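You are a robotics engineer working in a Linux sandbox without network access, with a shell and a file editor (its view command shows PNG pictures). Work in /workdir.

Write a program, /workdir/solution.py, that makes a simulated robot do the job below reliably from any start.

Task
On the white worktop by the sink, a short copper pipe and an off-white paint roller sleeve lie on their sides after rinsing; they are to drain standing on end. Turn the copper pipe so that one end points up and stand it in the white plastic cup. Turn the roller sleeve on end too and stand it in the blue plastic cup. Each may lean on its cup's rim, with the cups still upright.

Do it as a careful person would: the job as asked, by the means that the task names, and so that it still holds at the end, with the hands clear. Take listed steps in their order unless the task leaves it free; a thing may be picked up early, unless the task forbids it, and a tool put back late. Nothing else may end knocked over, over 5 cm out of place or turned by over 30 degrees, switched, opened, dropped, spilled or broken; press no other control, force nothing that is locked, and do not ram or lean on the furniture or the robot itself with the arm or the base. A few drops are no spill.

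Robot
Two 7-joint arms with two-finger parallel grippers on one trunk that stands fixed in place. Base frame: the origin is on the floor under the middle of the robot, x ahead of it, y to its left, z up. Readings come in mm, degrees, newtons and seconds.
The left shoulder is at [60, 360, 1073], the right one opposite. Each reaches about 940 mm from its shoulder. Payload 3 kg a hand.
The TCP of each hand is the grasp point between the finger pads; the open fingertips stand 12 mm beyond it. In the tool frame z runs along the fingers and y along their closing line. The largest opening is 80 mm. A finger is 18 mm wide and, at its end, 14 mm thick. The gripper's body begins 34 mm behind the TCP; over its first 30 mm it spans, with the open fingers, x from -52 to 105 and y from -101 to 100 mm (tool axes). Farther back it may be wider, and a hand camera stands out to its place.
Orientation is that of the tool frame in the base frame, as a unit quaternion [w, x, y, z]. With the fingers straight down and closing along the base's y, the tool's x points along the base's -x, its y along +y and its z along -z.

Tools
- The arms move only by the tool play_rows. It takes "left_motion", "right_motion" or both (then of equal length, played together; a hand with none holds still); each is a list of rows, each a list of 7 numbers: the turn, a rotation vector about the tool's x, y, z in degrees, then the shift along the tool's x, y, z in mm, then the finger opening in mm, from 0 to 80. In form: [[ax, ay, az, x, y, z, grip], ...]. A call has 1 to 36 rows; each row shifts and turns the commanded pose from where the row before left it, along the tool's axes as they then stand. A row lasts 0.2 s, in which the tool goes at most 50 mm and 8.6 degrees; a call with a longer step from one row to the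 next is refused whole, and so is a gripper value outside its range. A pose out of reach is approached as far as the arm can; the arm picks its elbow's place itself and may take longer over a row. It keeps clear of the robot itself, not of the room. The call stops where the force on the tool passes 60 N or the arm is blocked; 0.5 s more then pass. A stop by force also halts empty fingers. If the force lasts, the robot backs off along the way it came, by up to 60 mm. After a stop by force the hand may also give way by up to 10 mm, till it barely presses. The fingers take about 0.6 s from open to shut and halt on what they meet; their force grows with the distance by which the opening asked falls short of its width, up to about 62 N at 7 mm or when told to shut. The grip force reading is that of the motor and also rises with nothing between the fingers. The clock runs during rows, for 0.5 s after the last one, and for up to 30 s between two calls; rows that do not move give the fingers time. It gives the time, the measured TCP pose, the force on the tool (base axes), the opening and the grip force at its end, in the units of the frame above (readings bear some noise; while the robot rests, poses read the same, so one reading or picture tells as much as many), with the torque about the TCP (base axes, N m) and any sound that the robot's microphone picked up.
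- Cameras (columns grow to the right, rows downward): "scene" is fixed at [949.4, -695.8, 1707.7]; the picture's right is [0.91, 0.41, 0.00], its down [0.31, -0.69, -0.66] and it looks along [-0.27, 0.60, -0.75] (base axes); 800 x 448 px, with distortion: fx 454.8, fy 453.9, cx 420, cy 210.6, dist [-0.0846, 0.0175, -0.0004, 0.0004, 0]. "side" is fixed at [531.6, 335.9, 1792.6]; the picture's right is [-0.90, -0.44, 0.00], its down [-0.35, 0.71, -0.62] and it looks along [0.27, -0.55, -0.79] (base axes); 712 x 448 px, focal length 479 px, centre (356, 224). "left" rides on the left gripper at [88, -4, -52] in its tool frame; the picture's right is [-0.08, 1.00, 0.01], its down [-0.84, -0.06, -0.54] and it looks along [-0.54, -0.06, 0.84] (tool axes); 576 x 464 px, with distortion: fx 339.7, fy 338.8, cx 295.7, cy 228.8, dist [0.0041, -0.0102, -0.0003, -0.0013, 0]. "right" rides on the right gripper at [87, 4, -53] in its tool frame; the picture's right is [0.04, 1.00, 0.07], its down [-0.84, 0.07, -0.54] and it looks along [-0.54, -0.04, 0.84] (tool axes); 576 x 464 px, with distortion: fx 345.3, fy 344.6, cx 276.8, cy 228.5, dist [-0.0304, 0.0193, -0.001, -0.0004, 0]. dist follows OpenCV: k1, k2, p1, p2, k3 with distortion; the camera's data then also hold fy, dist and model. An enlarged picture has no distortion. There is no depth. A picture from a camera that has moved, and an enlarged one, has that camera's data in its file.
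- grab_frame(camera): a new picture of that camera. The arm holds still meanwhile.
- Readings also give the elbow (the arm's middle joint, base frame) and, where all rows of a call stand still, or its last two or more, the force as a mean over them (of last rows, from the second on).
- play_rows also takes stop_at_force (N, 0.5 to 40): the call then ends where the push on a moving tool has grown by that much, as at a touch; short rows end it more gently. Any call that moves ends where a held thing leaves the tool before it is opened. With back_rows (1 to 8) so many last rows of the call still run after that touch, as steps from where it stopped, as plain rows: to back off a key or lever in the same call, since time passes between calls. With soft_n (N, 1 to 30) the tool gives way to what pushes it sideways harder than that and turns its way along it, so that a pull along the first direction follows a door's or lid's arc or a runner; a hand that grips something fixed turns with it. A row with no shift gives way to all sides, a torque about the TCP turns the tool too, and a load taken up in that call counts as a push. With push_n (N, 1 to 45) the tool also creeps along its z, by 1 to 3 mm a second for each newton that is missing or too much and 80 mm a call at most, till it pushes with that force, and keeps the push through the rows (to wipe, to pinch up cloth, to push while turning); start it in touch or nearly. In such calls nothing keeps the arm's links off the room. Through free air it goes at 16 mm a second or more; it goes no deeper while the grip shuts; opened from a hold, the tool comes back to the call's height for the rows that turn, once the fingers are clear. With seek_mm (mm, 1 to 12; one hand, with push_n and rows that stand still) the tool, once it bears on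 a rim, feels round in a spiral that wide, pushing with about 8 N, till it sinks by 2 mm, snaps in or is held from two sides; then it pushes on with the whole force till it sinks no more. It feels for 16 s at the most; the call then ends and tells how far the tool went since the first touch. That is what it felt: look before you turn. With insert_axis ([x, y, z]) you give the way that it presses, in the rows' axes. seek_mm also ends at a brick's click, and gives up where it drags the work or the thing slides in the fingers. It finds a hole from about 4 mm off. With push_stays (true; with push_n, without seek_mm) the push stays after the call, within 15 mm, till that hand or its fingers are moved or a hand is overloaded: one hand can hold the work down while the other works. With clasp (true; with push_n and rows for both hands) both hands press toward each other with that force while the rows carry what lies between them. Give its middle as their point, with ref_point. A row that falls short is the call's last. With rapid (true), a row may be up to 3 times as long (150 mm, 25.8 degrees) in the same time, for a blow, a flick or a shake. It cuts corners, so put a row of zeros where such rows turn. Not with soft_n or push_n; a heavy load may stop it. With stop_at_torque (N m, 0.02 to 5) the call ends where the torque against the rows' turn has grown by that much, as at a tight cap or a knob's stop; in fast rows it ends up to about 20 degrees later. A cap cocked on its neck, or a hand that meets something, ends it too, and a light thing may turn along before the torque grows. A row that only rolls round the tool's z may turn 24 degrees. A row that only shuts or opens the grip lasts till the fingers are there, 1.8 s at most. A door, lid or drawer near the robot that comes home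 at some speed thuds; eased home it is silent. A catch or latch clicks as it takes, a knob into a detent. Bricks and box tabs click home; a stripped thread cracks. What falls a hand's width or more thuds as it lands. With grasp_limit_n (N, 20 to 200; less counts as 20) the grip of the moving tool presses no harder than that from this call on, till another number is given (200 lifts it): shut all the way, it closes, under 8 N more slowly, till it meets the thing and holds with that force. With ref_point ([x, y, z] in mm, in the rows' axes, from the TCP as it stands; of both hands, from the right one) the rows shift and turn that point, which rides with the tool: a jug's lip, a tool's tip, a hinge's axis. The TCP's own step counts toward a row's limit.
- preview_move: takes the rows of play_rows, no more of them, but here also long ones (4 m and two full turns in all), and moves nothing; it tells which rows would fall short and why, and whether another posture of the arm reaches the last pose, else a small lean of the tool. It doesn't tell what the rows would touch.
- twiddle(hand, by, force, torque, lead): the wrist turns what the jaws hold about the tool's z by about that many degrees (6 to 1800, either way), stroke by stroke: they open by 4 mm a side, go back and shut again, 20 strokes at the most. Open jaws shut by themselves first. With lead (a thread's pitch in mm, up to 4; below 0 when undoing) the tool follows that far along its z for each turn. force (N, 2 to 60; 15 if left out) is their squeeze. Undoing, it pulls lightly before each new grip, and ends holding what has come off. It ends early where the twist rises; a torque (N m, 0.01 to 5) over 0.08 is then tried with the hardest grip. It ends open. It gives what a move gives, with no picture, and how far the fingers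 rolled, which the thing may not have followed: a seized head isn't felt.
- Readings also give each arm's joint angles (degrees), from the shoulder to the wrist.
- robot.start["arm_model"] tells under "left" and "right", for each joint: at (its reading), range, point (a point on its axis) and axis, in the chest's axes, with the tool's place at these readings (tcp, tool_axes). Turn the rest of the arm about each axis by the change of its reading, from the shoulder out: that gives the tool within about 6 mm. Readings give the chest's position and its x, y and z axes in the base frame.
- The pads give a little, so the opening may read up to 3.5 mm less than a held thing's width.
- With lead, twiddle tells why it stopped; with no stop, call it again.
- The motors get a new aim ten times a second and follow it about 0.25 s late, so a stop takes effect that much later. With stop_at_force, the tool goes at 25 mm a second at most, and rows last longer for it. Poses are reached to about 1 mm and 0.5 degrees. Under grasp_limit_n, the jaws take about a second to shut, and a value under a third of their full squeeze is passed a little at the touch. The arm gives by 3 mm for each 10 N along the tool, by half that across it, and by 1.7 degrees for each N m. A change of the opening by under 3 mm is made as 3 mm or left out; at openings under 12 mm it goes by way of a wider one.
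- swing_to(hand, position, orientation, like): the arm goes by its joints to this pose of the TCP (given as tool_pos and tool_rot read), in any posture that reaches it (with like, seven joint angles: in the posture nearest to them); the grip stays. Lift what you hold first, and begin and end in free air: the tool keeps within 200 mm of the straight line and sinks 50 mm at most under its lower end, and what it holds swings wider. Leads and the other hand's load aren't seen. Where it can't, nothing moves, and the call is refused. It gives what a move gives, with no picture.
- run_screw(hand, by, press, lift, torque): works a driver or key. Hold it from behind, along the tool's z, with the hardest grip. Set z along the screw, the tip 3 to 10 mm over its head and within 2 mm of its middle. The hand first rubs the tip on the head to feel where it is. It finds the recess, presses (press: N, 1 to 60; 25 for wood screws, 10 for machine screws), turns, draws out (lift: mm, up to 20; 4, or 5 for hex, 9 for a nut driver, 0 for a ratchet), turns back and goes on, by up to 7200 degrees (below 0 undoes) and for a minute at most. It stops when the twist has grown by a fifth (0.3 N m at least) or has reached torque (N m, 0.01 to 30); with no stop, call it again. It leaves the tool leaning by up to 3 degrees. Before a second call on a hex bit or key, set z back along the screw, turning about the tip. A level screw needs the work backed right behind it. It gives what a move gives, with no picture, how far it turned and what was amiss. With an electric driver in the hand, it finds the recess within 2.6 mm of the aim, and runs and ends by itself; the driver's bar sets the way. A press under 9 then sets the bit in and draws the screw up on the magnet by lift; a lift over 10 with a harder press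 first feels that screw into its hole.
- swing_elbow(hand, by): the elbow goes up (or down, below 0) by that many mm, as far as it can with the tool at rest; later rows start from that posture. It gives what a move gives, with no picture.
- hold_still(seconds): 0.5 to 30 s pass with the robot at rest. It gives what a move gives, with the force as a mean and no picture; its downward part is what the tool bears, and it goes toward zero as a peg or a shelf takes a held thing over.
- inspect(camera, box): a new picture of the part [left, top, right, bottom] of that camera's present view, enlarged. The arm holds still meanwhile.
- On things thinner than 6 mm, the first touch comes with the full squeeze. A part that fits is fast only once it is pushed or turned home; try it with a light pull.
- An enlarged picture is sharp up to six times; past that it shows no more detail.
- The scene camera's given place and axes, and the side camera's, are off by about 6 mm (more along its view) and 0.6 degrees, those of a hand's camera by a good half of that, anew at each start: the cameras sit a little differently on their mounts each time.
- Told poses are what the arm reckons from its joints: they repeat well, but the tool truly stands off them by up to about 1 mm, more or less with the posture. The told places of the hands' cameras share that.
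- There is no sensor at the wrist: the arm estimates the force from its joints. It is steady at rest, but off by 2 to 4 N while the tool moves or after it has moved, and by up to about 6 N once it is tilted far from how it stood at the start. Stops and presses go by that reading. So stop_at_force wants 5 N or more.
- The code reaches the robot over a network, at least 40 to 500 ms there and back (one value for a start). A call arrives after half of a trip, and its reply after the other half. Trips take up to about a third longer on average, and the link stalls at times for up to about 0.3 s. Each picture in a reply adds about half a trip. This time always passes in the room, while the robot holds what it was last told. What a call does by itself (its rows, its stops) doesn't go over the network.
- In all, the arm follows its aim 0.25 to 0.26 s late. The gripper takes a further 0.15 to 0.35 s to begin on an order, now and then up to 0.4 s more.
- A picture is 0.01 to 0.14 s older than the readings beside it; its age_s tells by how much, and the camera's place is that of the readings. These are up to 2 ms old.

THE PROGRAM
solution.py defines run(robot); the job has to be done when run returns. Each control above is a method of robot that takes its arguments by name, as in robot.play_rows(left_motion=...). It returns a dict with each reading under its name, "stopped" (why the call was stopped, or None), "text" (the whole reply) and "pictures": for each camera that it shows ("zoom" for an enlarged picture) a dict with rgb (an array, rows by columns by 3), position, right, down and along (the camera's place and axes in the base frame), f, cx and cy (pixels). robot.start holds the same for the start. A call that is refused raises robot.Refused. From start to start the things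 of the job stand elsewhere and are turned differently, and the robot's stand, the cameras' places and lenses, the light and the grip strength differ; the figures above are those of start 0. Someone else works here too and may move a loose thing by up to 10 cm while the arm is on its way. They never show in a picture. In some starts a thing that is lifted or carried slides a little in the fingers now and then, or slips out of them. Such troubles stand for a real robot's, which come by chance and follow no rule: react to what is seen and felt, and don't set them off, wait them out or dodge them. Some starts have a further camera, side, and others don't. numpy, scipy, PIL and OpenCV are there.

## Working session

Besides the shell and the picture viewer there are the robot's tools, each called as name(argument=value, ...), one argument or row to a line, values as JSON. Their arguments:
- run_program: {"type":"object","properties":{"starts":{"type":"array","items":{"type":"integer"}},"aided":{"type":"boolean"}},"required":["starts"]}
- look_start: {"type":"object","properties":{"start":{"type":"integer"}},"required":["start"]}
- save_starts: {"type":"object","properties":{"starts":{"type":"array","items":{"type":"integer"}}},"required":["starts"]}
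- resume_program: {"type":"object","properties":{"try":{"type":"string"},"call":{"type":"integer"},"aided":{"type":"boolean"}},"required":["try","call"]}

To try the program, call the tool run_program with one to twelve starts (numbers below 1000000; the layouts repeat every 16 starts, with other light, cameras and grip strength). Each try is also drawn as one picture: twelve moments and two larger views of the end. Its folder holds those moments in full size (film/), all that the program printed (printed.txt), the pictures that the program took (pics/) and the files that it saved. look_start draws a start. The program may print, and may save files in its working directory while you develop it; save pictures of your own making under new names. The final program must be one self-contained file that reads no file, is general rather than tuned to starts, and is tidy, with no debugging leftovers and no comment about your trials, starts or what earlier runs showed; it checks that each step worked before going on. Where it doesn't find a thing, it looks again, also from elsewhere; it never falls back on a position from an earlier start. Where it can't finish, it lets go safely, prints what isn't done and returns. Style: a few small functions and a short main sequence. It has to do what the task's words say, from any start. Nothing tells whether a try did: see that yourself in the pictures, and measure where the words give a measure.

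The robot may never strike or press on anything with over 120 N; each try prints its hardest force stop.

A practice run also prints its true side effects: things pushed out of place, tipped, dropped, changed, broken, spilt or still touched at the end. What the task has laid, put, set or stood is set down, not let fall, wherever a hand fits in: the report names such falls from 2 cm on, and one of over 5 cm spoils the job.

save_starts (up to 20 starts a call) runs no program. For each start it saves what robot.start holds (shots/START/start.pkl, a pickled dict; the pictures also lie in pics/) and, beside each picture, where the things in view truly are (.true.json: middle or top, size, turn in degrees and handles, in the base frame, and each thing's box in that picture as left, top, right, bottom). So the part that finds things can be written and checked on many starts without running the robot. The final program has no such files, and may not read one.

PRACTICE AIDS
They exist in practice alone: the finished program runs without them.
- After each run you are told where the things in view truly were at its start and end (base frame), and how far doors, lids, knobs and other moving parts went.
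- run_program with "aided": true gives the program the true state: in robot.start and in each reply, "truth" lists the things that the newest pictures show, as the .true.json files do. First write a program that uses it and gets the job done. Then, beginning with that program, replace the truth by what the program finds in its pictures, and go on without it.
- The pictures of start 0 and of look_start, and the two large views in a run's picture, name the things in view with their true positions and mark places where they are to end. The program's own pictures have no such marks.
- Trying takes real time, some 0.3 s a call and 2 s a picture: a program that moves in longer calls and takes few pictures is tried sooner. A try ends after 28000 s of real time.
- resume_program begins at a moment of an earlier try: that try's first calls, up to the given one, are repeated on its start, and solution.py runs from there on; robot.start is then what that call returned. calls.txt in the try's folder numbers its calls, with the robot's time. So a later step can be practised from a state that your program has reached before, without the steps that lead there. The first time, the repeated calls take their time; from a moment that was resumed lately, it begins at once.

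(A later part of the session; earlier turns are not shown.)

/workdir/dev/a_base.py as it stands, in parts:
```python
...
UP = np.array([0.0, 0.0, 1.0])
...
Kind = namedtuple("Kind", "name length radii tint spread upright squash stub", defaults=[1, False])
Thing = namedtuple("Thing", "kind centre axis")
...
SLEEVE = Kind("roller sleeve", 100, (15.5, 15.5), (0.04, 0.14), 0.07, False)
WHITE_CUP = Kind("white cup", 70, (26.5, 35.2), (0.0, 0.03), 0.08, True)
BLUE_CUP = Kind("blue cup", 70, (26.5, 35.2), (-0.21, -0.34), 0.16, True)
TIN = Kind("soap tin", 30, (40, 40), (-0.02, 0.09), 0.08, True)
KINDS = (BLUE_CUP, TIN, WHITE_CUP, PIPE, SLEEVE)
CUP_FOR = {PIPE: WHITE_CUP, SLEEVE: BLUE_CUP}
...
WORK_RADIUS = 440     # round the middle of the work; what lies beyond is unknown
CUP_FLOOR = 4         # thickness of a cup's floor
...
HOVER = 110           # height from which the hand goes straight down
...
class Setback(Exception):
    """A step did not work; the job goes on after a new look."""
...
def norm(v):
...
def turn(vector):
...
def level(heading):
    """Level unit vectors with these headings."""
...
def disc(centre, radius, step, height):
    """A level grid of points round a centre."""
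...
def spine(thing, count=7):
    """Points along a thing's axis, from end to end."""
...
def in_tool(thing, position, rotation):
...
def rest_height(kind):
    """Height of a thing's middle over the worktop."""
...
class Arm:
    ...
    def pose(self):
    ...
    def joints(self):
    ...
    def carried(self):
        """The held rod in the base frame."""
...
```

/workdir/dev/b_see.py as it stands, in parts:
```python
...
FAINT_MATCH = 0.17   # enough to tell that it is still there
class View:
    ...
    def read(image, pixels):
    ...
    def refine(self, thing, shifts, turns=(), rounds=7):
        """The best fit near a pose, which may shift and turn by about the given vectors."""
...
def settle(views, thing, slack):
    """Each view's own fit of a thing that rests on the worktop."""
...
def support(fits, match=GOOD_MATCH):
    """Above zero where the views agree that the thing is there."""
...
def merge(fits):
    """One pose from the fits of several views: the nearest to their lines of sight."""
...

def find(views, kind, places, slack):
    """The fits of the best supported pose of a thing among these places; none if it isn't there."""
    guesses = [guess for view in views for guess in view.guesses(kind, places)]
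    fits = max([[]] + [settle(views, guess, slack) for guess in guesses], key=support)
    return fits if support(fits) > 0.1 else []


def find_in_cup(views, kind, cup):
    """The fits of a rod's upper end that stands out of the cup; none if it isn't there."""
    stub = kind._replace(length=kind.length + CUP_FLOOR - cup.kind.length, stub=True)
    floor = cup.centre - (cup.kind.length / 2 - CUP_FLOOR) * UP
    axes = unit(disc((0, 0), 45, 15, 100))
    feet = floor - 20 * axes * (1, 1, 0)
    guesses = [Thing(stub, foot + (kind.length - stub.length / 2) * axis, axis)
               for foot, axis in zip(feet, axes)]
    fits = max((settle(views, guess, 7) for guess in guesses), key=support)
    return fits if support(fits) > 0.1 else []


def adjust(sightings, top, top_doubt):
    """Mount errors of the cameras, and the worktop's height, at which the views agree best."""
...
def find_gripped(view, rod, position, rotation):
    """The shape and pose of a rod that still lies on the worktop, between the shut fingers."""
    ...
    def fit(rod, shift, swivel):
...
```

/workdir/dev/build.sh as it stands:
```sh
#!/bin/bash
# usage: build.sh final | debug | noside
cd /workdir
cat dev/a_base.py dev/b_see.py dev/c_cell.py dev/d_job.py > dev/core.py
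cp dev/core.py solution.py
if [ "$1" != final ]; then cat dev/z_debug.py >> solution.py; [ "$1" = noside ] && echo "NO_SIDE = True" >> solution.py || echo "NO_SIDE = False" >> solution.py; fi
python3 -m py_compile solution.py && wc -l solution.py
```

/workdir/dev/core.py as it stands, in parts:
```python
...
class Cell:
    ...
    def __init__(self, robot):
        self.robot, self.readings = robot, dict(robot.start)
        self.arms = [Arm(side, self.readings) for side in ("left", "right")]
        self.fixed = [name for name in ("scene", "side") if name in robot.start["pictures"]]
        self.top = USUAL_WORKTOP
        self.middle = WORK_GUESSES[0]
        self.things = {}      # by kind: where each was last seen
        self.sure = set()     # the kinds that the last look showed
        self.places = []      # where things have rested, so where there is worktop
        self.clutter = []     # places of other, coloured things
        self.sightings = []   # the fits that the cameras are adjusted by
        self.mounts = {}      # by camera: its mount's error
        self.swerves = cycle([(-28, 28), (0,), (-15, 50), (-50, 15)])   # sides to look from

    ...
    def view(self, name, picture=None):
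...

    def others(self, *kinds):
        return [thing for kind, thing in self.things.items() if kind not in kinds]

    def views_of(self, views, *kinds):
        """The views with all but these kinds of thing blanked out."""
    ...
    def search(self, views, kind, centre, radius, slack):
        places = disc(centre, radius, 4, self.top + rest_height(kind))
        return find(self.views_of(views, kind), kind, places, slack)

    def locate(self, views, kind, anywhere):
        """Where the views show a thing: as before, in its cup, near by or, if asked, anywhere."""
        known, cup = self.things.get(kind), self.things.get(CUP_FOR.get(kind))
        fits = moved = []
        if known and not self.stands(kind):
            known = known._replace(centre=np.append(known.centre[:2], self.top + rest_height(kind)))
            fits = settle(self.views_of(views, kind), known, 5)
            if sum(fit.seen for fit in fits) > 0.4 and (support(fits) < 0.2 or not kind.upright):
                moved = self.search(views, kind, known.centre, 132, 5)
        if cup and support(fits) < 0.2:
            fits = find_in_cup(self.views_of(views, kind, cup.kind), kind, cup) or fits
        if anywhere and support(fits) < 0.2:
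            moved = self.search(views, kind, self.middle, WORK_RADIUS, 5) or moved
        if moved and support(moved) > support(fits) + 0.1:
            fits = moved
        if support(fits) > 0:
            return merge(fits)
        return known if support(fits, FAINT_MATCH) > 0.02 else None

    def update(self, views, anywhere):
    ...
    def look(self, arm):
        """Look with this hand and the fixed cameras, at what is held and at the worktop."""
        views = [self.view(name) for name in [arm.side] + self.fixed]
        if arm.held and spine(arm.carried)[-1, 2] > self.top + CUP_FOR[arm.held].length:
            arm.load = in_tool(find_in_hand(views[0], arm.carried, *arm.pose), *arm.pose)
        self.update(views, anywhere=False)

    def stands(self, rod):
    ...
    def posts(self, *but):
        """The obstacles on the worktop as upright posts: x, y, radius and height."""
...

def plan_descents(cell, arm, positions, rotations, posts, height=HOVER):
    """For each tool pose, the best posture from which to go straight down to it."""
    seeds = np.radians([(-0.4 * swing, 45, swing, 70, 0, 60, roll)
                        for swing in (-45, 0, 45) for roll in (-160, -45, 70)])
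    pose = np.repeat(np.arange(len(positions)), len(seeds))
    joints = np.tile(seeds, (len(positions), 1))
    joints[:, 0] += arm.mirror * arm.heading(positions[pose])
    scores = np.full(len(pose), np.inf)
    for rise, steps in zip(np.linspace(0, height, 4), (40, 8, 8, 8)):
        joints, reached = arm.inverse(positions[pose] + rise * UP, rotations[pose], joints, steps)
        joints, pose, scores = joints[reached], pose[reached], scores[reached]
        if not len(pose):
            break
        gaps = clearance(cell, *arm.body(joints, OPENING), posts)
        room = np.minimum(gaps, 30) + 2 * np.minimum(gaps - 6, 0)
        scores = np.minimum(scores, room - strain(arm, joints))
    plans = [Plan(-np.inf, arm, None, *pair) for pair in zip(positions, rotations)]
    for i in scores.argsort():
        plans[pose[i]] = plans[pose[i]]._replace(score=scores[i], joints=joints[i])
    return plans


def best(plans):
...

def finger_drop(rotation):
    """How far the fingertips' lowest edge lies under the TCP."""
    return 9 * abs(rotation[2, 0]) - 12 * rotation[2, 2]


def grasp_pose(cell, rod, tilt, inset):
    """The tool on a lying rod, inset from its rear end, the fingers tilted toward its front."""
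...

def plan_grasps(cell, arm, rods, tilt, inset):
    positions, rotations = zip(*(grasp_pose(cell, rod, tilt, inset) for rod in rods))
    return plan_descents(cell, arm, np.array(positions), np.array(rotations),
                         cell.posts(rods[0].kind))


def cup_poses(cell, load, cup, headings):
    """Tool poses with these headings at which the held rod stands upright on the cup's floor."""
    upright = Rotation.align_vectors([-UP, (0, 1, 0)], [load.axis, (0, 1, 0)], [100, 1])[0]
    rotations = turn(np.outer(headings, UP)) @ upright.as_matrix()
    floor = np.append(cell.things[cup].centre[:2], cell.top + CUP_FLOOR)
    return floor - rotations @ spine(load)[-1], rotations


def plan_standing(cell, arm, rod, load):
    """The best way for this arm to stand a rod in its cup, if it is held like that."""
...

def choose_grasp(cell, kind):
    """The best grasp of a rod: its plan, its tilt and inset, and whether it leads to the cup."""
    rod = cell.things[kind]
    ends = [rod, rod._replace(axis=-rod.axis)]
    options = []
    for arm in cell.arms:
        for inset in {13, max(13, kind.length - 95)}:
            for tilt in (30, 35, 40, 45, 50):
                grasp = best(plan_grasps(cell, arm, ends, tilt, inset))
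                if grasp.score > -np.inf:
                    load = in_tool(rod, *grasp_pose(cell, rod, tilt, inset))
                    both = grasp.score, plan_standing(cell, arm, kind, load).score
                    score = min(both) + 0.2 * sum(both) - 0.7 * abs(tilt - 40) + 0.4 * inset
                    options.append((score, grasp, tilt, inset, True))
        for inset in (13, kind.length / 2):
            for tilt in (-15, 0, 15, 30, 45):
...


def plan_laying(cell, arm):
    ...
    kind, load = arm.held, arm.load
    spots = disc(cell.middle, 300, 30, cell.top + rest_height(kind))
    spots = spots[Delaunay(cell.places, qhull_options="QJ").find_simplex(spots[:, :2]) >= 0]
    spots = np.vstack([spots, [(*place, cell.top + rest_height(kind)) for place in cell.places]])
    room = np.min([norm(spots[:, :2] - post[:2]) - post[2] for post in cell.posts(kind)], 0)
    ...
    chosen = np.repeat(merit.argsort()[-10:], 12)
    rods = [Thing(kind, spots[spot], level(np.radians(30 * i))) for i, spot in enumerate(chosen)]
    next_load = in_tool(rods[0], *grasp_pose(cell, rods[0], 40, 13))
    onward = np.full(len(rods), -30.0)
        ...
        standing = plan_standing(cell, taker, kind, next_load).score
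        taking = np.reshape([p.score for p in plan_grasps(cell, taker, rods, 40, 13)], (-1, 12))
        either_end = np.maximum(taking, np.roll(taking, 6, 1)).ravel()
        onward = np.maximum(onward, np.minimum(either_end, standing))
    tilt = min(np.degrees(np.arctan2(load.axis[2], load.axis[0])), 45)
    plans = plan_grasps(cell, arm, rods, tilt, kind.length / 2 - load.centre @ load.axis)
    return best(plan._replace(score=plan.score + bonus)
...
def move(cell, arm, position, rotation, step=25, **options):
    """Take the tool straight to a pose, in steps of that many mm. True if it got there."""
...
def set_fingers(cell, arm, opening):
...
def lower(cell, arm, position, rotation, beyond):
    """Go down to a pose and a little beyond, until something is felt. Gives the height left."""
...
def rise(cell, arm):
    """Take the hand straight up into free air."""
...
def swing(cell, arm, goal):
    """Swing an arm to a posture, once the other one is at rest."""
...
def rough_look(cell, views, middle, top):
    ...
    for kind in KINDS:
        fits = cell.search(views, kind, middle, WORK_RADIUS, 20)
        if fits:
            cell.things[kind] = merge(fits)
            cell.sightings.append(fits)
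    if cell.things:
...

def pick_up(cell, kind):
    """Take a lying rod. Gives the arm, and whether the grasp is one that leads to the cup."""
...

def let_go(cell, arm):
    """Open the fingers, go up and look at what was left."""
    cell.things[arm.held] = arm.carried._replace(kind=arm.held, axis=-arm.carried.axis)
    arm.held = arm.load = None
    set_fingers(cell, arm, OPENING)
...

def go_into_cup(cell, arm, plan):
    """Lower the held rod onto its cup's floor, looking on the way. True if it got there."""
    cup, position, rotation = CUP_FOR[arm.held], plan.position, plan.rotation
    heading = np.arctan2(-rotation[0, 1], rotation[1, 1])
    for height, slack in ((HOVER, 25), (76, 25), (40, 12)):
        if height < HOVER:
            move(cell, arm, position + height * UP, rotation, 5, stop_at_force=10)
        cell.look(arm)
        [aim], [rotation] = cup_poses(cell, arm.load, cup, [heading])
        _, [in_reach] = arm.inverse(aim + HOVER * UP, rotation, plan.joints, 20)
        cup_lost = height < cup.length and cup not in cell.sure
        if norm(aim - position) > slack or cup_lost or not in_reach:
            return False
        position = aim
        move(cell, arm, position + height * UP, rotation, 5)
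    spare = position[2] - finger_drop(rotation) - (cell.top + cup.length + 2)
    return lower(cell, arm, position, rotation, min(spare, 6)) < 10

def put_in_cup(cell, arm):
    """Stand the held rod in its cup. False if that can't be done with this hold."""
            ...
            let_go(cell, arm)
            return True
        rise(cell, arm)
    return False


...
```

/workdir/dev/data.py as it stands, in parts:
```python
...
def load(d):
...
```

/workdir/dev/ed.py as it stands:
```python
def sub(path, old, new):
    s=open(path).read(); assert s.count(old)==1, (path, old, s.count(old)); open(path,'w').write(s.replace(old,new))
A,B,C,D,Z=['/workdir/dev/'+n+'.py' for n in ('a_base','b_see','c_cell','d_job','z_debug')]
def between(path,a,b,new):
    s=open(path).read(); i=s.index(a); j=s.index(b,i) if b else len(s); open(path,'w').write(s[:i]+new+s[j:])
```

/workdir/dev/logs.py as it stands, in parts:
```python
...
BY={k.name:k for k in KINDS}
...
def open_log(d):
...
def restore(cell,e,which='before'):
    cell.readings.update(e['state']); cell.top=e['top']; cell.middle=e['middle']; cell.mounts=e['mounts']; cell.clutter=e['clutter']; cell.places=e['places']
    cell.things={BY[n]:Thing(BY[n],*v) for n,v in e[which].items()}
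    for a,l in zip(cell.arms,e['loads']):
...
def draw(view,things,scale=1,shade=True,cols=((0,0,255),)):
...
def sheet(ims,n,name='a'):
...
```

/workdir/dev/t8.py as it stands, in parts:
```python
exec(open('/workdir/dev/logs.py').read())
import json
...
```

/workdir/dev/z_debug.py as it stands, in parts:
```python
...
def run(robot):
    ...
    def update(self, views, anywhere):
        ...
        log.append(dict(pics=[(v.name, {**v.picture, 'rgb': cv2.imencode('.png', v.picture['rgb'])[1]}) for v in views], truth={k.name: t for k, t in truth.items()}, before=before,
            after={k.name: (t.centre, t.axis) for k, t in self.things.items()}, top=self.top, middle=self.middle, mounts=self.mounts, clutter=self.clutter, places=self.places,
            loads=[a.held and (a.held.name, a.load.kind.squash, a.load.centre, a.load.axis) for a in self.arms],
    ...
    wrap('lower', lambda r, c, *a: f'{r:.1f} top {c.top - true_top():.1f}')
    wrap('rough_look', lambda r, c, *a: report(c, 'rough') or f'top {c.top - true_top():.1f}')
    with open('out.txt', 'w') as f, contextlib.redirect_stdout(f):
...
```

```bash
cd /workdir && python3 - <<'EOF'
exec(open('/workdir/dev/ed.py').read())
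sub(A,'"white cup", 70, (26.5, 35.2)','"white cup", 70, (27, 35.5)'); sub(A,'"blue cup", 70, (26.5, 35.2)','"blue cup", 70, (27, 35.5)')
between(B,'def find(views','def find_in_cup','''def find(views, kind, places, slack):
    """The fits of the best supported pose of a thing among these places."""
    guesses = [guess for view in views for guess in view.guesses(kind, places)]
    return max((settle(views, guess, slack) for guess in guesses), key=support, default=[])


def resize(fits):
    """The same fits, with the thing's size changed by as many percent as suit the views."""
    def scaled(fit, scale):
        kind = fit.thing.kind
        kind = kind._replace(length=scale * kind.length, radii=scale * np.array(kind.radii))
        return fit.view.refine(fit.thing._replace(kind=kind), 3 * np.eye(3)[:2], rounds=4)

    scales = np.linspace(0.92, 1.08, 13)
    return max(([scaled(fit, scale) for fit in fits] for scale in scales), key=support)


''')
sub(B,'''    return fits if support(fits) > 0.1 else []
''','''    return fits if support(fits, FAINT_MATCH) > 0.1 else []
''')
sub(C,'''        self.things = {}      # by kind: where each was last seen
''','''        self.shapes = {kind: kind for kind in KINDS}   # with their sizes as measured
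        self.things = {}      # by kind: where each was last seen
''')
sub(C,'''        return find(self.views_of(views, kind), kind, places, slack)''','''        return find(self.views_of(views, kind), self.shapes[kind], places, slack)''')
sub(C,'''        places = disc(centre, radius, 4, self.top + rest_height(kind))''','''        places = disc(centre, radius, 4, self.resting(kind))''')
sub(C,'''    def others(self''','''    def resting(self, kind):
        """The height of a thing's middle when it rests on the worktop."""
        return self.top + rest_height(self.shapes[kind])

    def rim(self, cup):
        return self.top + self.shapes[cup].length

    def others(self''')
sub(C,'''        known, cup = self.things.get(kind), self.things.get(CUP_FOR.get(kind))''','''        known, cup = self.things.get(kind), CUP_FOR.get(kind)''')
sub(C,'np.append(known.centre[:2], self.top + rest_height(kind))','np.append(known.centre[:2], self.resting(kind))')
sub(C,'''        if cup and support(fits) < 0.2:
            fits = find_in_cup(self.views_of(views, kind, cup.kind), kind, cup) or fits
''','''        if cup in self.things and support(fits) < 0.2:
            stub = find_in_cup(self.views_of(views, kind, cup), self.shapes[kind], self.things[cup])
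            fits = stub or fits
''')
sub(C,'''            moved = self.search(views, kind, self.middle, WORK_RADIUS, 5) or moved
        if moved and support(moved) > support(fits) + 0.1:''','''            moved = max(moved, self.search(views, kind, self.middle, WORK_RADIUS, 5), key=support)
        if support(moved) > max(support(fits), 0) + 0.1:''')
sub(C,'self.top + CUP_FOR[arm.held].length:','self.rim(CUP_FOR[arm.held]):')
sub(C,'''    spots = disc(cell.middle, 300, 30, cell.top + rest_height(kind))''','''    spots = disc(cell.middle, 300, 30, cell.resting(kind))''')
sub(C,'(*place, cell.top + rest_height(kind))','(*place, cell.resting(kind))')
sub(C,'''    rods = [Thing(kind, spots[spot], level(np.radians(30 * i))) for i, spot in enumerate(chosen)]
''','''    rods = [Thing(load.kind, spots[spot], level(i * np.pi / 6)) for i, spot in enumerate(chosen)]
''')
between(C,'def plan_grasps(','def cup_poses','''def plan_grasps(cell, arm, kind, rods, tilt, inset, from_here=False):
    """The descent to the grasp, for each of these poses of a rod."""
    positions, rotations = zip(*(grasp_pose(cell, rod, tilt, inset) for rod in rods))
    return plan_descents(cell, arm, np.array(positions), np.array(rotations),
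                         cell.posts(kind), from_here=from_here)


''')
s=open(C).read().replace('plan_grasps(cell, arm, ends','plan_grasps(cell, arm, kind, ends').replace('plan_grasps(cell, arm, rods, tilt, kind.length / 2 - load.centre @ load.axis)','plan_grasps(cell, arm, kind, rods, tilt, -spine(load)[0] @ load.axis)'); open(C,'w').write(s)
sub(C,'''        taking = np.reshape([p.score for p in plan_grasps(cell, taker, rods, 40, 13)], (-1, 12))
''','''        taking = [plan.score for plan in plan_grasps(cell, taker, kind, rods, 40, 13)]
        taking = np.reshape(taking, (-1, 12))
''')
sub(C,'posts, height=HOVER):','posts, height=HOVER, from_here=False):')
sub(C,'''    scores = np.full(len(pose), np.inf)
''','''    if from_here:
        joints[:] = arm.joints
    scores = np.full(len(pose), np.inf)
''')
between(C,'def cup_poses(','def choose_grasp','''def plan_standing(cell, arm, rod, load, from_here=False):
    """The best way for this arm to stand a rod on its cup's floor, if it is held like that."""
    cup = CUP_FOR[rod]
    floor = np.append(cell.things[cup].centre[:2], cell.top + CUP_FLOOR)
    swerves = np.zeros(1) if from_here else np.radians(np.arange(-72, 73, 9))
    across = arm.pose[1][:, 1]
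    heading = np.arctan2(-across[0], across[1]) if from_here else arm.heading(floor)
    upright = Rotation.align_vectors([-UP, (0, 1, 0)], [load.axis, (0, 1, 0)], [100, 1])[0]
    rotations = turn(np.outer(heading + swerves, UP)) @ upright.as_matrix()
    plans = plan_descents(cell, arm, floor - rotations @ spine(load)[-1], rotations,
                          cell.posts(rod, cup), from_here=from_here)
    return best(plan._replace(score=plan.score - 3.5 * abs(swerve))
                for plan, swerve in zip(plans, swerves))


''')
between(D,'def pick_up(','def let_go','''def reach_for(cell, kind, plan, tilt, inset):
    """Go down over a rod, looking on the way. Gives the rod and the plan as last seen."""
    arm = plan.arm
    swing(cell, arm, plan.joints)
    for height in (HOVER, 38):
        move(cell, arm, plan.position + height * UP, plan.rotation)
        cell.look(arm)
        if kind not in cell.sure or cell.stands(kind):
            raise Setback(f"the {kind.name} no longer lies where it did")
        rod = cell.things[kind]
        rod = rod._replace(axis=rod.axis * np.sign(rod.axis @ plan.rotation[:, 0]))
        before, [plan] = plan, plan_grasps(cell, arm, kind, [rod], tilt, inset, from_here=True)
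        if not still_holds(before, plan, 15):
            raise Setback(f"the {kind.name}, or something beside it, has moved")
    return rod, plan


def pick_up(cell, kind):
    """Take a lying rod. Gives the arm, and whether the grasp is one that leads to the cup."""
    plan, tilt, inset, for_cup = choose_grasp(cell, kind)
    rod, (_, arm, joints, position, rotation) = reach_for(cell, kind, plan, tilt, inset)
    left_over = lower(cell, arm, position, rotation, 14)
    if left_over > 8:
        arm.barred.append(joints)
        raise Setback(f"the hand met something on its way down to the {kind.name}")
    cell.mounts, cell.top = adjust(cell.sightings, cell.top + left_over + 2, 0.3)
    rod = rod._replace(centre=np.append(rod.centre[:2], cell.resting(kind)))
    move(cell, arm, *grasp_pose(cell, rod, tilt, inset))
    set_fingers(cell, arm, 0)
    if not 0.9 < arm.opening / rod.kind.radii[0] < 2.3:
        raise Setback(f"the fingers did not close on the {kind.name}")
    arm.load = in_tool(find_gripped(cell.view(arm.side), rod, *arm.pose), *arm.pose)
    arm.held = kind
    cell.places += list(spine(cell.things.pop(kind), 4)[:, :2])
    rise(cell, arm)
    cell.look(arm)
    return arm, for_cup


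''')
sub(D,'''    cell.things[arm.held] = arm.carried._replace(kind=arm.held, axis=-arm.carried.axis)
''','''    cell.things[arm.held] = Thing(cell.shapes[arm.held], arm.carried.centre, -arm.carried.axis)
''')
between(D,'def go_into_cup(','def put_in_cup','''def go_into_cup(cell, arm, plan):
    """Lower the held rod onto its cup's floor, looking on the way. True if it got there."""
    cup = CUP_FOR[arm.held]
    for height, slack in ((HOVER, 25), (cell.shapes[cup].length + 7, 25), (40, 12)):
        if height < HOVER:
            move(cell, arm, plan.position + height * UP, plan.rotation, 5, stop_at_force=10)
        cell.look(arm)
        before, plan = plan, plan_standing(cell, arm, arm.held, arm.load, from_here=True)
        if not still_holds(before, plan, slack) or (height < HOVER and cup not in cell.sure):
            return False
        move(cell, arm, plan.position + height * UP, plan.rotation, 5)
    spare = plan.position[2] - finger_drop(plan.rotation) - (cell.rim(cup) + 2)
    return lower(cell, arm, plan.position, plan.rotation, min(spare, 6)) < 10


''')
sub(C,'''def finger_drop(''','''def still_holds(plan, update, slack):
    """Whether a plan's update is only a small correction, and as free of obstacles."""
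    return (norm(update.position - plan.position) < slack
            and update.rotation[:, 1] @ plan.rotation[:, 1] > 0.98
            and update.score > min(plan.score, 10) - 12)


def finger_drop(''')
sub(D,'''        fits = cell.search(views, kind, middle, WORK_RADIUS, 20)
        if fits:
            cell.things[kind] = merge(fits)
''','''        cell.shapes[kind] = kind
        fits = resize(cell.search(views, kind, middle, WORK_RADIUS, 20))
        if support(fits) > 0.1:
            cell.things[kind], cell.shapes[kind] = merge(fits), fits[0].thing.kind
''')
sub(Z,"or f'top {c.top - true_top():.1f}')","or f'top {c.top - true_top():.1f} ' + str([round(float(s.length / k.length), 2) for k, s in c.shapes.items()]))")
sub(Z,"top=self.top,","top=self.top, shapes={k.name: tuple(s) for k, s in self.shapes.items()},")
sub('/workdir/dev/logs.py',"    cell.things={BY[n]:Thing(BY[n],*v) for n,v in e[which].items()}","""    cell.shapes.update({BY[n]:Kind(*s) for n,s in e.get('shapes',{}).items()})
    cell.things={BY[n]:Thing(cell.shapes[BY[n]],*v) for n,v in e[which].items()}
    for k in CUP_FOR:
        if cell.stands(k) and cell.things[k].centre[2]>cell.top+75: cell.things[k]=cell.things[k]._replace(kind=k._replace(length=k.length-66,stub=True))""")
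EOF
cat > /tmp/v.py <<'EOF'
exec(open('/workdir/dev/logs.py').read())
for d in sorted(glob.glob('runs/015_*')):
    cell,log=open_log(d[5:]); o=[]
    for i,e in enumerate(log):
        if not any(e['loads']): continue
        views=restore(cell,e,'before'); a=[a for a in cell.arms if a.held][0]; tip=spine(a.carried)[-1]; k=CUP_FOR[a.held]
        if abs(a.carried.axis[2])>.9 and 70<tip[2]-cell.top<95:
            f=settle(cell.views_of(views,k),cell.things[k],5); o.append(k.name[0]+' '+' '.join('%.2f/%.2f'%(x.match,x.seen) for x in f))
    print(d[-2:],' | '.join(o))
EOF
python3 /tmp/v.py; python3 dev/t9.py 2 3 18; bash dev/build.sh debug
```

```text
19 w 0.37/0.26 0.22/0.24 | b 0.49/0.45 0.01/0.08
20 w 0.21/0.10 0.34/0.88 | b 0.31/0.35 0.64/0.90
23 w 0.20/0.09 0.39/0.45 | b 0.48/0.50 0.56/0.76
24 w 0.26/0.15 0.56/0.87 | b 0.48/0.24 0.66/0.91
25 w 0.44/0.54 0.56/0.88 | b 0.29/0.23 0.56/0.80
26 w 0.00/0.15 0.55/0.88 | b 0.63/0.50 0.67/0.80
27 w 0.40/0.17 0.57/0.88 | b 0.34/0.16 0.69/0.90
28 w 0.33/0.15 0.50/0.88 | b 0.08/0.21 0.72/0.86
2 cr t35 28 S25 rl t40 11 S28 | gap 39 leg 47 q3 24 q4 45 arms 266 y -575
3 cr t40 8 S29 rr t40 27 S24 | gap 39 leg 50 q3 12 q4 78 arms 263 y -928
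18 cr t35 28 S25 rl t0 30 LAY41 rl t40 26 S28 | gap 39 leg 43 q3 17 q4 45 arms 266 y -575
1068 solution.py
```

```bash
cd /workdir && python3 - <<'EOF'
exec(open('/workdir/dev/ed.py').read())
sub(D,'''        if not still_holds(before, plan, slack) or (height < HOVER and cup not in cell.sure):
''','''        if not still_holds(before, plan, slack) or (height < cup.length and cup not in cell.sure):
''')
sub(D,'''            return True
        rise(cell, arm)
''','''            return True
        arm.barred.append(plan.joints)
        rise(cell, arm)
''')
sub(D,'(40, 12)):','(36, 12)):')
EOF
bash dev/build.sh debug
```

```text
1069 solution.py
```

run_program(
  starts=[29,30,31,32,34,35,300005,900011],
  aided=true,
)

```text
start 29: the program ran to its end; ended at 209 s after 114 calls; force stops 0; side effects: none; picture: runs/017_start29/film.png
truly, at the start (base frame, mm): copper ferrule pipe middle [600.0, -164.0, 926.0], turned -179.0 degrees; white mixing cup middle [965.0, -352.0, 948.0], turned -30.0 degrees; mini roller sleeve middle [640.0, 31.0, 929.0], turned 12.0 degrees; blue mixing cup middle [798.0, -67.0, 948.0], turned -9.0 degrees
truly, at the end (base frame, mm): copper ferrule pipe middle [964.0, -352.0, 977.0], turned 10.0 degrees; white mixing cup middle [966.0, -352.0, 948.0], turned -30.0 degrees; mini roller sleeve middle [798.0, -67.0, 967.0], turned -71.0 degrees; blue mixing cup middle [798.0, -66.0, 948.0], turned -9.0 degrees; copper hide glue kettle middle [599.0, 434.0, 893.0], turned 103.0 degrees; measuring jug middle [664.0, 540.0, 917.0], turned -119.0 degrees; green nest box roof middle [251.0, -855.0, 1120.0], turned to -0.0 degrees (shut 0.0, open 100.0); hide glue heater switch middle [720.0, 430.0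, 891.0], turned to 0.0 degrees (shut 0.0, open 90.0)
truly, parts that move: green nest box roof turns from 0 (shut) to 100 (open) degrees: -0 at the start, -0 to -0 on the way, -0 at the end; hide glue heater switch turns from 0 (shut) to 90 (open) degrees: 0 at the start, 0 to 0 on the way, 0 at the end; brush sink cupboard door turns from 0 (shut) to 94 (open) degrees: 0 at the start, 0 to 0 on the way, 0 at the end; tap spout turns from 0 (shut) to 60 (open) degrees: 0 at the start, 0 to 0 on the way, 0 at the end; tap lever turns from 0 (shut) to 40 (open) degrees: -0 at the start, -0 to -0 on the way, -0 at the end

start 30: the program ran to its end; ended at 267 s after 112 calls; force stops 0; side effects: none; picture: runs/017_start30/film.png
truly, at the start (base frame, mm): copper ferrule pipe middle [748.0, -77.0, 921.0], turned 159.0 degrees; white mixing cup middle [871.0, -224.0, 943.0], turned 137.0 degrees; mini roller sleeve middle [732.0, 53.0, 924.0], turned 128.0 degrees; blue mixing cup middle [912.0, -18.0, 943.0], turned -178.0 degrees
truly, at the end (base frame, mm): copper ferrule pipe middle [873.0, -225.0, 972.0], turned 122.0 degrees; white mixing cup middle [871.0, -224.0, 943.0], turned 137.0 degrees; mini roller sleeve middle [913.0, -20.0, 962.0], turned -111.0 degrees; blue mixing cup middle [913.0, -19.0, 943.0], turned -178.0 degrees; copper hide glue kettle middle [648.0, 462.0, 889.0], turned 110.0 degrees; green nest box middle [296.0, -832.0, 1028.0], turned 174.0 degrees; measuring jug middle [726.0, 587.0, 913.0], turned -131.0 degrees
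truly, parts that move: green nest box roof turns from 0 (shut) to 100 (open) degrees: 19.8 at the start, 19.8 to 19.8 on the way, 19.8 at the end; brush sink cupboard door turns from 0 (shut) to 94 (open) degrees: 0 at the start, 0 to 0 on the way, 0 at the end; tap spout turns from 0 (shut) to 60 (open) degrees: 0 at the start, 0 to 0 on the way, 0 at the end; hide glue heater switch turns from 0 (shut) to 90 (open) degrees: 0 at the start, 0 to 0 on the way, 0 at the end

start 31: the program ran to its end; ended at 334 s after 199 calls; force stops 0; side effects: none; picture: runs/017_start31/film.png
truly, at the start (base frame, mm): copper ferrule pipe middle [833.0, -278.0, 925.0], turned 4.0 degrees; white mixing cup middle [953.0, -317.0, 947.0], turned 53.0 degrees; mini roller sleeve middle [716.0, 21.0, 927.0], turned 47.0 degrees; blue mixing cup middle [895.0, -48.0, 947.0], turned 70.0 degrees; open soap paste tin middle [820.0, 132.0, 927.0], turned 179.0 degrees
truly, at the end (base frame, mm): copper ferrule pipe middle [954.0, -316.0, 976.0], turned -147.0 degrees; white mixing cup middle [952.0, -318.0, 947.0], turned 53.0 degrees; mini roller sleeve middle [882.0, -47.0, 966.0], turned -54.0 degrees; blue mixing cup middle [889.0, -48.0, 947.0], turned 70.0 degrees; green nest box roof middle [266.0, -833.0, 1119.0], turned to -0.0 degrees (shut 0.0, open 100.0); red toy tipper lorry rear axle middle [293.0, -839.0, 1291.0], turned to -0.0 degrees (shut 0.0, open 360.0); red toy tipper lorry tipping bed middle [274.0, -836.0, 1312.0], turned to -0.0 degrees (shut 0.0, open 50.0); red toy tipper lorry middle [245.0, -833.0, 1315.0], turned 173.0 degrees; red toy tipper lorry front axle middle [198.0, -827.0, 1291.0], turned to -0.0 degrees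 (shut 0.0, open 360.0); green nest box middle [266.0, -830.0, 1032.0], turned 171.0 degrees; copper hide glue kettle middle [697.0, 428.0, 892.0], turned 101.0 degrees
truly, parts that move: green nest box roof turns from 0 (shut) to 100 (open) degrees: -0 at the start, -0 to -0 on the way, -0 at the end; tap spout turns from 0 (shut) to 60 (open) degrees: 0 at the start, 0 to 0 on the way, 0 at the end; red toy tipper lorry rear axle turns from 0 (shut) to 360 (open) degrees: -0 at the start, -0 to -0 on the way, -0 at the end; red toy tipper lorry tipping bed turns from 0 (shut) to 50 (open) degrees: -0 at the start, -0 to -0 on the way, -0 at the end; red toy tipper lorry front axle turns from 0 (shut) to 360 (open) degrees: -0 at the start, -0 to -0 on the way, -0 at the end; tap lever turns from 0 (shut) to 40 (open) degrees: -0 at the start, -0 to -0 on the way, -0 at the end; brush sink cupboard door turns from 0 (shut) to 94 (open) degrees: 0 at the start, 0 to 0 on the way, 0 at the end; hide glue heater switch turns from 0 (shut) to 90 (open) degrees: 0 at the start, 0 to 0 on the way, 0 at the end

start 32: the program ran to its end; ended at 207 s after 116 calls; force stops 0; side effects: none; picture: runs/017_start32/film.png
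truly, at the start (base frame, mm): copper ferrule pipe middle [774.0, -121.0, 926.0], turned -96.0 degrees; white mixing cup middle [975.0, -325.0, 948.0], turned -171.0 degrees; mini roller sleeve middle [677.0, 48.0, 928.0], turned -26.0 degrees; blue mixing cup middle [883.0, 19.0, 948.0], turned -109.0 degrees; open soap paste tin middle [796.0, 136.0, 928.0], turned 148.0 degrees
truly, at the end (base frame, mm): copper ferrule pipe middle [978.0, -323.0, 977.0], turned -138.0 degrees; white mixing cup middle [975.0, -325.0, 948.0], turned -171.0 degrees; mini roller sleeve middle [884.0, 19.0, 967.0], turned 103.0 degrees; blue mixing cup middle [884.0, 19.0, 948.0], turned -109.0 degrees; green nest box roof middle [303.0, -840.0, 1120.0], turned to -0.0 degrees (shut 0.0, open 100.0); copper hide glue kettle middle [657.0, 462.0, 893.0], turned 104.0 degrees; green nest box middle [303.0, -837.0, 1033.0], turned 175.0 degrees; measuring jug middle [705.0, 642.0, 917.0], turned -111.0 degrees
truly, parts that move: green nest box roof turns from 0 (shut) to 100 (open) degrees: -0 at the start, -0 to -0 on the way, -0 at the end; tap spout turns from 0 (shut) to 60 (open) degrees: 0 at the start, 0 to 0 on the way, 0 at the end; tap lever turns from 0 (shut) to 40 (open) degrees: -0 at the start, -0 to -0 on the way, -0 at the end; hide glue heater switch turns from 0 (shut) to 90 (open) degrees: 0 at the start, 0 to 0 on the way, 0 at the end

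start 34: the program ran to its end; ended at 282 s after 130 calls; force stops 0; side effects: none; picture: runs/017_start34/film.png
truly, at the start (base frame, mm): copper ferrule pipe middle [685.0, -84.0, 925.0], turned -160.0 degrees; white mixing cup middle [950.0, -98.0, 947.0], turned -132.0 degrees; mini roller sleeve middle [745.0, 161.0, 928.0], turned 180.0 degrees; blue mixing cup middle [697.0, 10.0, 947.0], turned 61.0 degrees; open soap paste tin middle [870.0, 235.0, 927.0], turned 138.0 degrees
truly, at the end (base frame, mm): copper ferrule pipe middle [950.0, -97.0, 976.0], turned -124.0 degrees; white mixing cup middle [949.0, -98.0, 947.0], turned -132.0 degrees; mini roller sleeve middle [696.0, 9.0, 966.0], turned -162.0 degrees; blue mixing cup middle [697.0, 10.0, 947.0], turned 61.0 degrees; green nest box roof middle [361.0, -765.0, 1119.0], turned to -0.0 degrees (shut 0.0, open 100.0); green nest box middle [362.0, -762.0, 1032.0], turned 178.0 degrees; red nest box roof middle [182.0, -764.0, 1119.0], turned to -0.0 degrees (shut 0.0, open 100.0); copper hide glue kettle middle [628.0, 545.0, 892.0], turned 108.0 degrees; red nest box middle [182.0, -762.0, 1032.0], turned 177.0 degrees
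truly, parts that move: tap spout turns from 0 (shut) to 60 (open) degrees: 0 at the start, 0 to 0 on the way, 0 at the end; green nest box roof turns from 0 (shut) to 100 (open) degrees: -0 at the start, -0 to -0 on the way, -0 at the end; red nest box roof turns from 0 (shut) to 100 (open) degrees: -0 at the start, -0 to -0 on the way, -0 at the end; hide glue heater switch turns from 0 (shut) to 90 (open) degrees: 0 at the start, 0 to 0 on the way, 0 at the end

start 35: the program ran to its end; ended at 263 s after 173 calls; force stops 0; side effects: none; picture: runs/017_start35/film.png
truly, at the start (base frame, mm): copper ferrule pipe middle [388.0, -600.0, 914.0], turned 178.0 degrees; white mixing cup middle [569.0, -877.0, 936.0], turned -172.0 degrees; mini roller sleeve middle [648.0, -374.0, 917.0], turned 51.0 degrees; blue mixing cup middle [476.0, -695.0, 936.0], turned -109.0 degrees
truly, at the end (base frame, mm): copper ferrule pipe middle [569.0, -877.0, 965.0], turned -176.0 degrees; white mixing cup middle [569.0, -878.0, 936.0], turned -172.0 degrees; mini roller sleeve middle [478.0, -696.0, 955.0], turned -91.0 degrees; blue mixing cup middle [476.0, -695.0, 936.0], turned -109.0 degrees
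truly, parts that move: tap spout turns from 0 (shut) to 60 (open) degrees: 0 at the start, 0 to 0 on the way, 0 at the end; tap lever turns from 0 (shut) to 40 (open) degrees: -0 at the start, -0 to -0 on the way, -0 at the end; hide glue heater switch turns from 0 (shut) to 90 (open) degrees: 0 at the start, 0 to 0 on the way, 0 at the end

start 300005: the program ran to its end; ended at 275 s after 157 calls; force stops 0; side effects: none; picture: runs/017_start300005/film.png
truly, at the start (base frame, mm): copper ferrule pipe middle [790.0, -242.0, 931.0], turned 116.0 degrees; white mixing cup middle [859.0, -61.0, 954.0], turned 179.0 degrees; mini roller sleeve middle [673.0, 5.0, 934.0], turned -4.0 degrees; blue mixing cup middle [900.0, 31.0, 954.0], turned -98.0 degrees
truly, at the end (base frame, mm): copper ferrule pipe middle [861.0, -59.0, 982.0], turned -138.0 degrees; white mixing cup middle [859.0, -61.0, 954.0], turned 179.0 degrees; mini roller sleeve middle [901.0, 30.0, 972.0], turned -110.0 degrees; blue mixing cup middle [901.0, 30.0, 954.0], turned -98.0 degrees; green nest box roof middle [248.0, -854.0, 1125.0], turned to -0.0 degrees (shut 0.0, open 100.0)
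truly, parts that move: green nest box roof turns from 0 (shut) to 100 (open) degrees: -0 at the start, -0 to -0 on the way, -0 at the end; hide glue heater switch turns from 0 (shut) to 90 (open) degrees: 0 at the start, 0 to 0 on the way, 0 at the end

start 900011: the program ran to its end; ended at 205 s after 105 calls; force stops 0; side effects: none; picture: runs/017_start900011/film.png
truly, at the start (base frame, mm): copper ferrule pipe middle [512.0, -495.0, 915.0], turned 68.0 degrees; white mixing cup middle [577.0, -833.0, 937.0], turned -158.0 degrees; mini roller sleeve middle [636.0, -367.0, 918.0], turned 12.0 degrees; blue mixing cup middle [871.0, -484.0, 937.0], turned 7.0 degrees; green hand towel middle [806.0, -747.0, 1319.0], its own corners [[729.0, -842.0, 1212.0], [894.0, -683.0, 1215.0], [872.0, -658.0, 1209.0], [721.0, -818.0, 1211.0]], 8% lying open
truly, at the end (base frame, mm): copper ferrule pipe middle [578.0, -834.0, 966.0], turned 43.0 degrees; white mixing cup middle [577.0, -834.0, 937.0], turned -158.0 degrees; mini roller sleeve middle [879.0, -481.0, 956.0], turned -111.0 degrees; blue mixing cup middle [872.0, -484.0, 937.0], turned 7.0 degrees
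truly, parts that move: brush sink cupboard door turns from 0 (shut) to 94 (open) degrees: 0 at the start, 0 to 0 on the way, 0 at the end; tap spout turns from 0 (shut) to 60 (open) degrees: 0 at the start, 0 to 0 on the way, 0 at the end; tap lever turns from 0 (shut) to 40 (open) degrees: -0 at the start, -0 to -0 on the way, -0 at the end; hide glue heater switch turns from 0 (shut) to 90 (open) degrees: 0 at the start, 0 to 0 on the way, 0 at the end
```

```bash
cd /workdir && bash dev/rep.sh 016; for d in runs/016_*; do grep rough_look $d/out.txt | tail -1; done
```

```text
Traceback (most recent call last):
  File "<stdin>", line 2, in <module>
FileNotFoundError: [Errno 2] No such file or directory: 'runs/016_*/out.txt'
grep: runs/016_*/out.txt: No such file or directory
```

```bash
cd /workdir && bash dev/rep.sh 017; for d in runs/017_*; do grep rough_look $d/out.txt | tail -1; done; grep -n -A22 "choose_grasp roller" runs/017_start31/out.txt | tail -24 | cut -c1-150
```

```text
start29 G:cr28[40,T] v-3.1 v-1.7 IN G:rr27[35,T] v-1.8 v0.8 IN DONE DONE <cpu 119> | maxerr (2, 'wh', 'look5') held 2.5
start30 G:cr9[35,T] v-1.2 v0.0 IN G:rr18[35,T] v-1.9 v-0.5 IN DONE DONE <cpu 121> | maxerr (4, 'co^', 'look12') held 2.9
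start300005 G:cr23[30,T] v-2.0 <pipe slipped out of the fingers> G:cr27[30,T] v-2.1 v0.2 IN G:rl17[45,T] v-1.9 v0.9 IN DONE DONE <cpu 141> | maxerr (8, 'co^', 'look18') held 2.4
start31 G:cr28[40,T] <pipe, or something beside it, has moved> G:cr28[40,T] v-4.0 <pipe slipped out of the fingers> G:cr28[40,T] v-2.0 <pipe slipped out of the fingers> G:cr28[40,T] v-2.3 v0.5 IN G:rr24[40,T] v-1.9 v-5.3 IN DONE DONE <cpu 154> | maxerr (3, 'wh', 'look24') held 14.7
start32 G:cr26[40,T] v-6.2 v-0.8 IN G:rl28[40,T] v-1.7 v0.8 IN DONE DONE <cpu 107> | maxerr (3, 'ro^', 'look13') held 2.5
start34 G:cr29[35,T] <pipe no longer lies where it did> G:cr29[30,T] v-3.2 v-0.9 IN G:rl10[40,T] v-2.0 v1.7 IN DONE DONE <cpu 107> | maxerr (2, 'ro', 'look9') held 3.0
start35 G:cr7[40,T] v-2.4 <pipe slipped out of the fingers> G:cr8[40,T] v-2.1 <pipe slipped out of the fingers> G:cr10[40,T] <pipe, or something beside it, has moved> G:cr6[40,T] v-2.1 v-1.5 IN G:rr27[40,T] v-2.1 v-0.7 IN DONE DONE <cpu 128> | maxerr (4, 'wh', 'look25') held 3.6
start900011 G:cr26[40,T] v-10.8 v-0.5 IN G:rr20[40,T] v-1.9 v4.8 IN DONE DONE <cpu 96> | maxerr (6, 'co', 'look0') held 6.8
  rough_look top 0.8 [1.0, 1.03, 1.0, 1.0, 1.0] (51s)
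  rough_look top -0.4 [1.0, 1.03, 1.0, 1.0, 1.0] (55s)
  rough_look top 0.9 [0.97, 0.99, 0.99, 1.0, 1.0] (51s)
  rough_look top 2.0 [0.99, 1.03, 1.0, 1.0, 1.0] (57s)
  rough_look top 4.2 [1.0, 1.04, 1.0, 1.0, 1.0] (45s)
  rough_look top 1.4 [0.99, 1.03, 1.0, 1.0, 1.0] (43s)
  rough_look top 0.4 [0.99, 1.03, 1.0, 1.0, 1.01] (40s)
  rough_look top 8.8 [1.0, 1.03, 1.01, 1.01, 1.03] (35s)
39:  choose_grasp roller sleeve right 24 [40, 13, True] [ -14.   28.   45.  111.  -16.   11. -192.] (2s)
40-   look18 258.5 bl 1 | so 2 | wh 1 | ro 2 | co^ 0
41-   look19 261.9 bl 1 | so 2 | wh 1 | ro 1 | co^ 0
42-  lower -1.9 top -0.2 (0s)
43-   look20 278.0 bl 1 | so 2 | wh 2 | co^ 0 | held (26,38) 47deg sq0.50 err 13.7 tilt 7/1
44-   look21 287.7 bl 2 | so 2 | wh 3 | co^ 1 | held (26,38) 47deg sq0.50 err 14.7 tilt 89/84
45-   look22 292.5 bl 1 | so 2 | wh 3 | co^ 0 | held (26,38) 47deg sq0.50 err 13.9 tilt 89/84
46-   look23 297.7 bl 1 | so 1 | wh 3 | co^ 0 | held (26,38) 47deg sq0.50 err 14.5 tilt 90/84
47-  lower -5.3 top -0.2 (0s)
48-  go_into_cup True score 29 [20. 47.  1. 58. -1. 32.  1.] (5s)
49-   look24 308.0 bl 1 | so 1 | wh 3 | co^ 1 | ro^ 1
50-   look25 327.4 bl 1 | so 1 | wh 0 | co^ 1 | ro^ 0
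51-Done: the copper pipe stands in the white cup.
52-Done: the roller sleeve stands in the blue cup.
53-cpu 154
```

```bash
cd /workdir && cat > /tmp/v.py <<'EOF'
exec(open('/workdir/dev/logs.py').read())
R={}; ims=[]
for d in sorted(glob.glob('runs/01[457]_*')):
    cell,log=open_log(d[5:]); H=pickle.load(open(d+'/hands.pkl','rb')); seen=set()
    for h in H:
        if h['what']!='find_gripped' or not any(log[h['look']]['loads']) or h['out'][0] in seen: continue
        seen.add(h['out'][0]); v=restore(cell,log[h['look']]); a=[a for a in cell.arms if a.held][0]; k=cell.shapes[a.held]
        R.setdefault(k.name,[]).append((a.opening,round(float(2*k.radii[0]*h['out'][1]-a.opening),1)))
        if d[5:] in('017_start31','017_start900011') and a.held==SLEEVE:
            w=cell.view(h['pic'][0],{**h['pic'][1],'rgb':cv2.imdecode(h['pic'][1]['rgb'],1)})
            ims+=[draw(w,[Thing(k._replace(squash=h['out'][1]),*h['out'][2:])],shade=False)]
            print(h['rod'][2:],h['out'][2:],h['truth'][k.name],h['pose'][1][:,0])
for n in R: print(n,sorted(R[n]))
sheet(ims,2)
EOF
python3 /tmp/v.py
```

```text
(array([714.79,  21.67, 927.35]), array([0.69, 0.73, 0.  ])) (array([712.54,  23.69, 927.35]), array([0.69, 0.73, 0.  ])) {'name': 'mini roller sleeve', 'centre': [716.0, 22.0, 928.0], 'size': [100.0, 31.0, 31.0], 'yaw': 46.0, 'tilt': 0, 'foot_top_z': [912.0, 943.0]} [0.53 0.56 0.64]
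(array([ 635.01, -367.03,  918.2 ]), array([0.98, 0.21, 0.  ])) (array([ 633.59, -364.66,  918.2 ]), array([0.98, 0.2 , 0.  ])) {'name': 'mini roller sleeve', 'centre': [636.0, -367.0, 918.0], 'size': [100.0, 31.0, 31.0], 'yaw': 12.0, 'tilt': 0, 'foot_top_z': [902.0, 934.0]} [0.75 0.16 0.64]
copper pipe [(25.4, 1.6), (25.5, 1.9), (25.7, 1.7), (25.7, 1.7), (25.7, 1.7), (25.8, 0.6), (25.8, 0.9), (25.8, 0.9), (25.8, 0.9), (25.8, 0.9), (25.8, 0.9), (25.8, 1.2), (25.8, 1.2), (25.8, 1.2), (25.8, 1.2), (25.8, 1.6), (25.8, 1.9), (25.8, 2.2), (25.9, 1.1), (25.9, 1.1), (25.9, 1.5), (25.9, 1.8), (25.9, 2.1)]
roller sleeve [(17.8, 1.8), (18.0, 1.2), (18.0, 2.0), (18.2, 1.8), (18.2, 1.8), (18.5, 1.1), (18.6, -3.1), (18.6, -2.7), (18.6, 1.7), (18.7, 1.3), (18.8, -2.9), (18.9, 1.3), (18.9, 1.8), (19.0, 1.0), (19.2, 1.5), (19.5, 1.6), (19.5, 1.6), (19.5, 1.6), (19.5, 2.0), (19.7, 1.8), (19.8, 1.7), (20.4, 1.1), (20.6, 1.2)]
```

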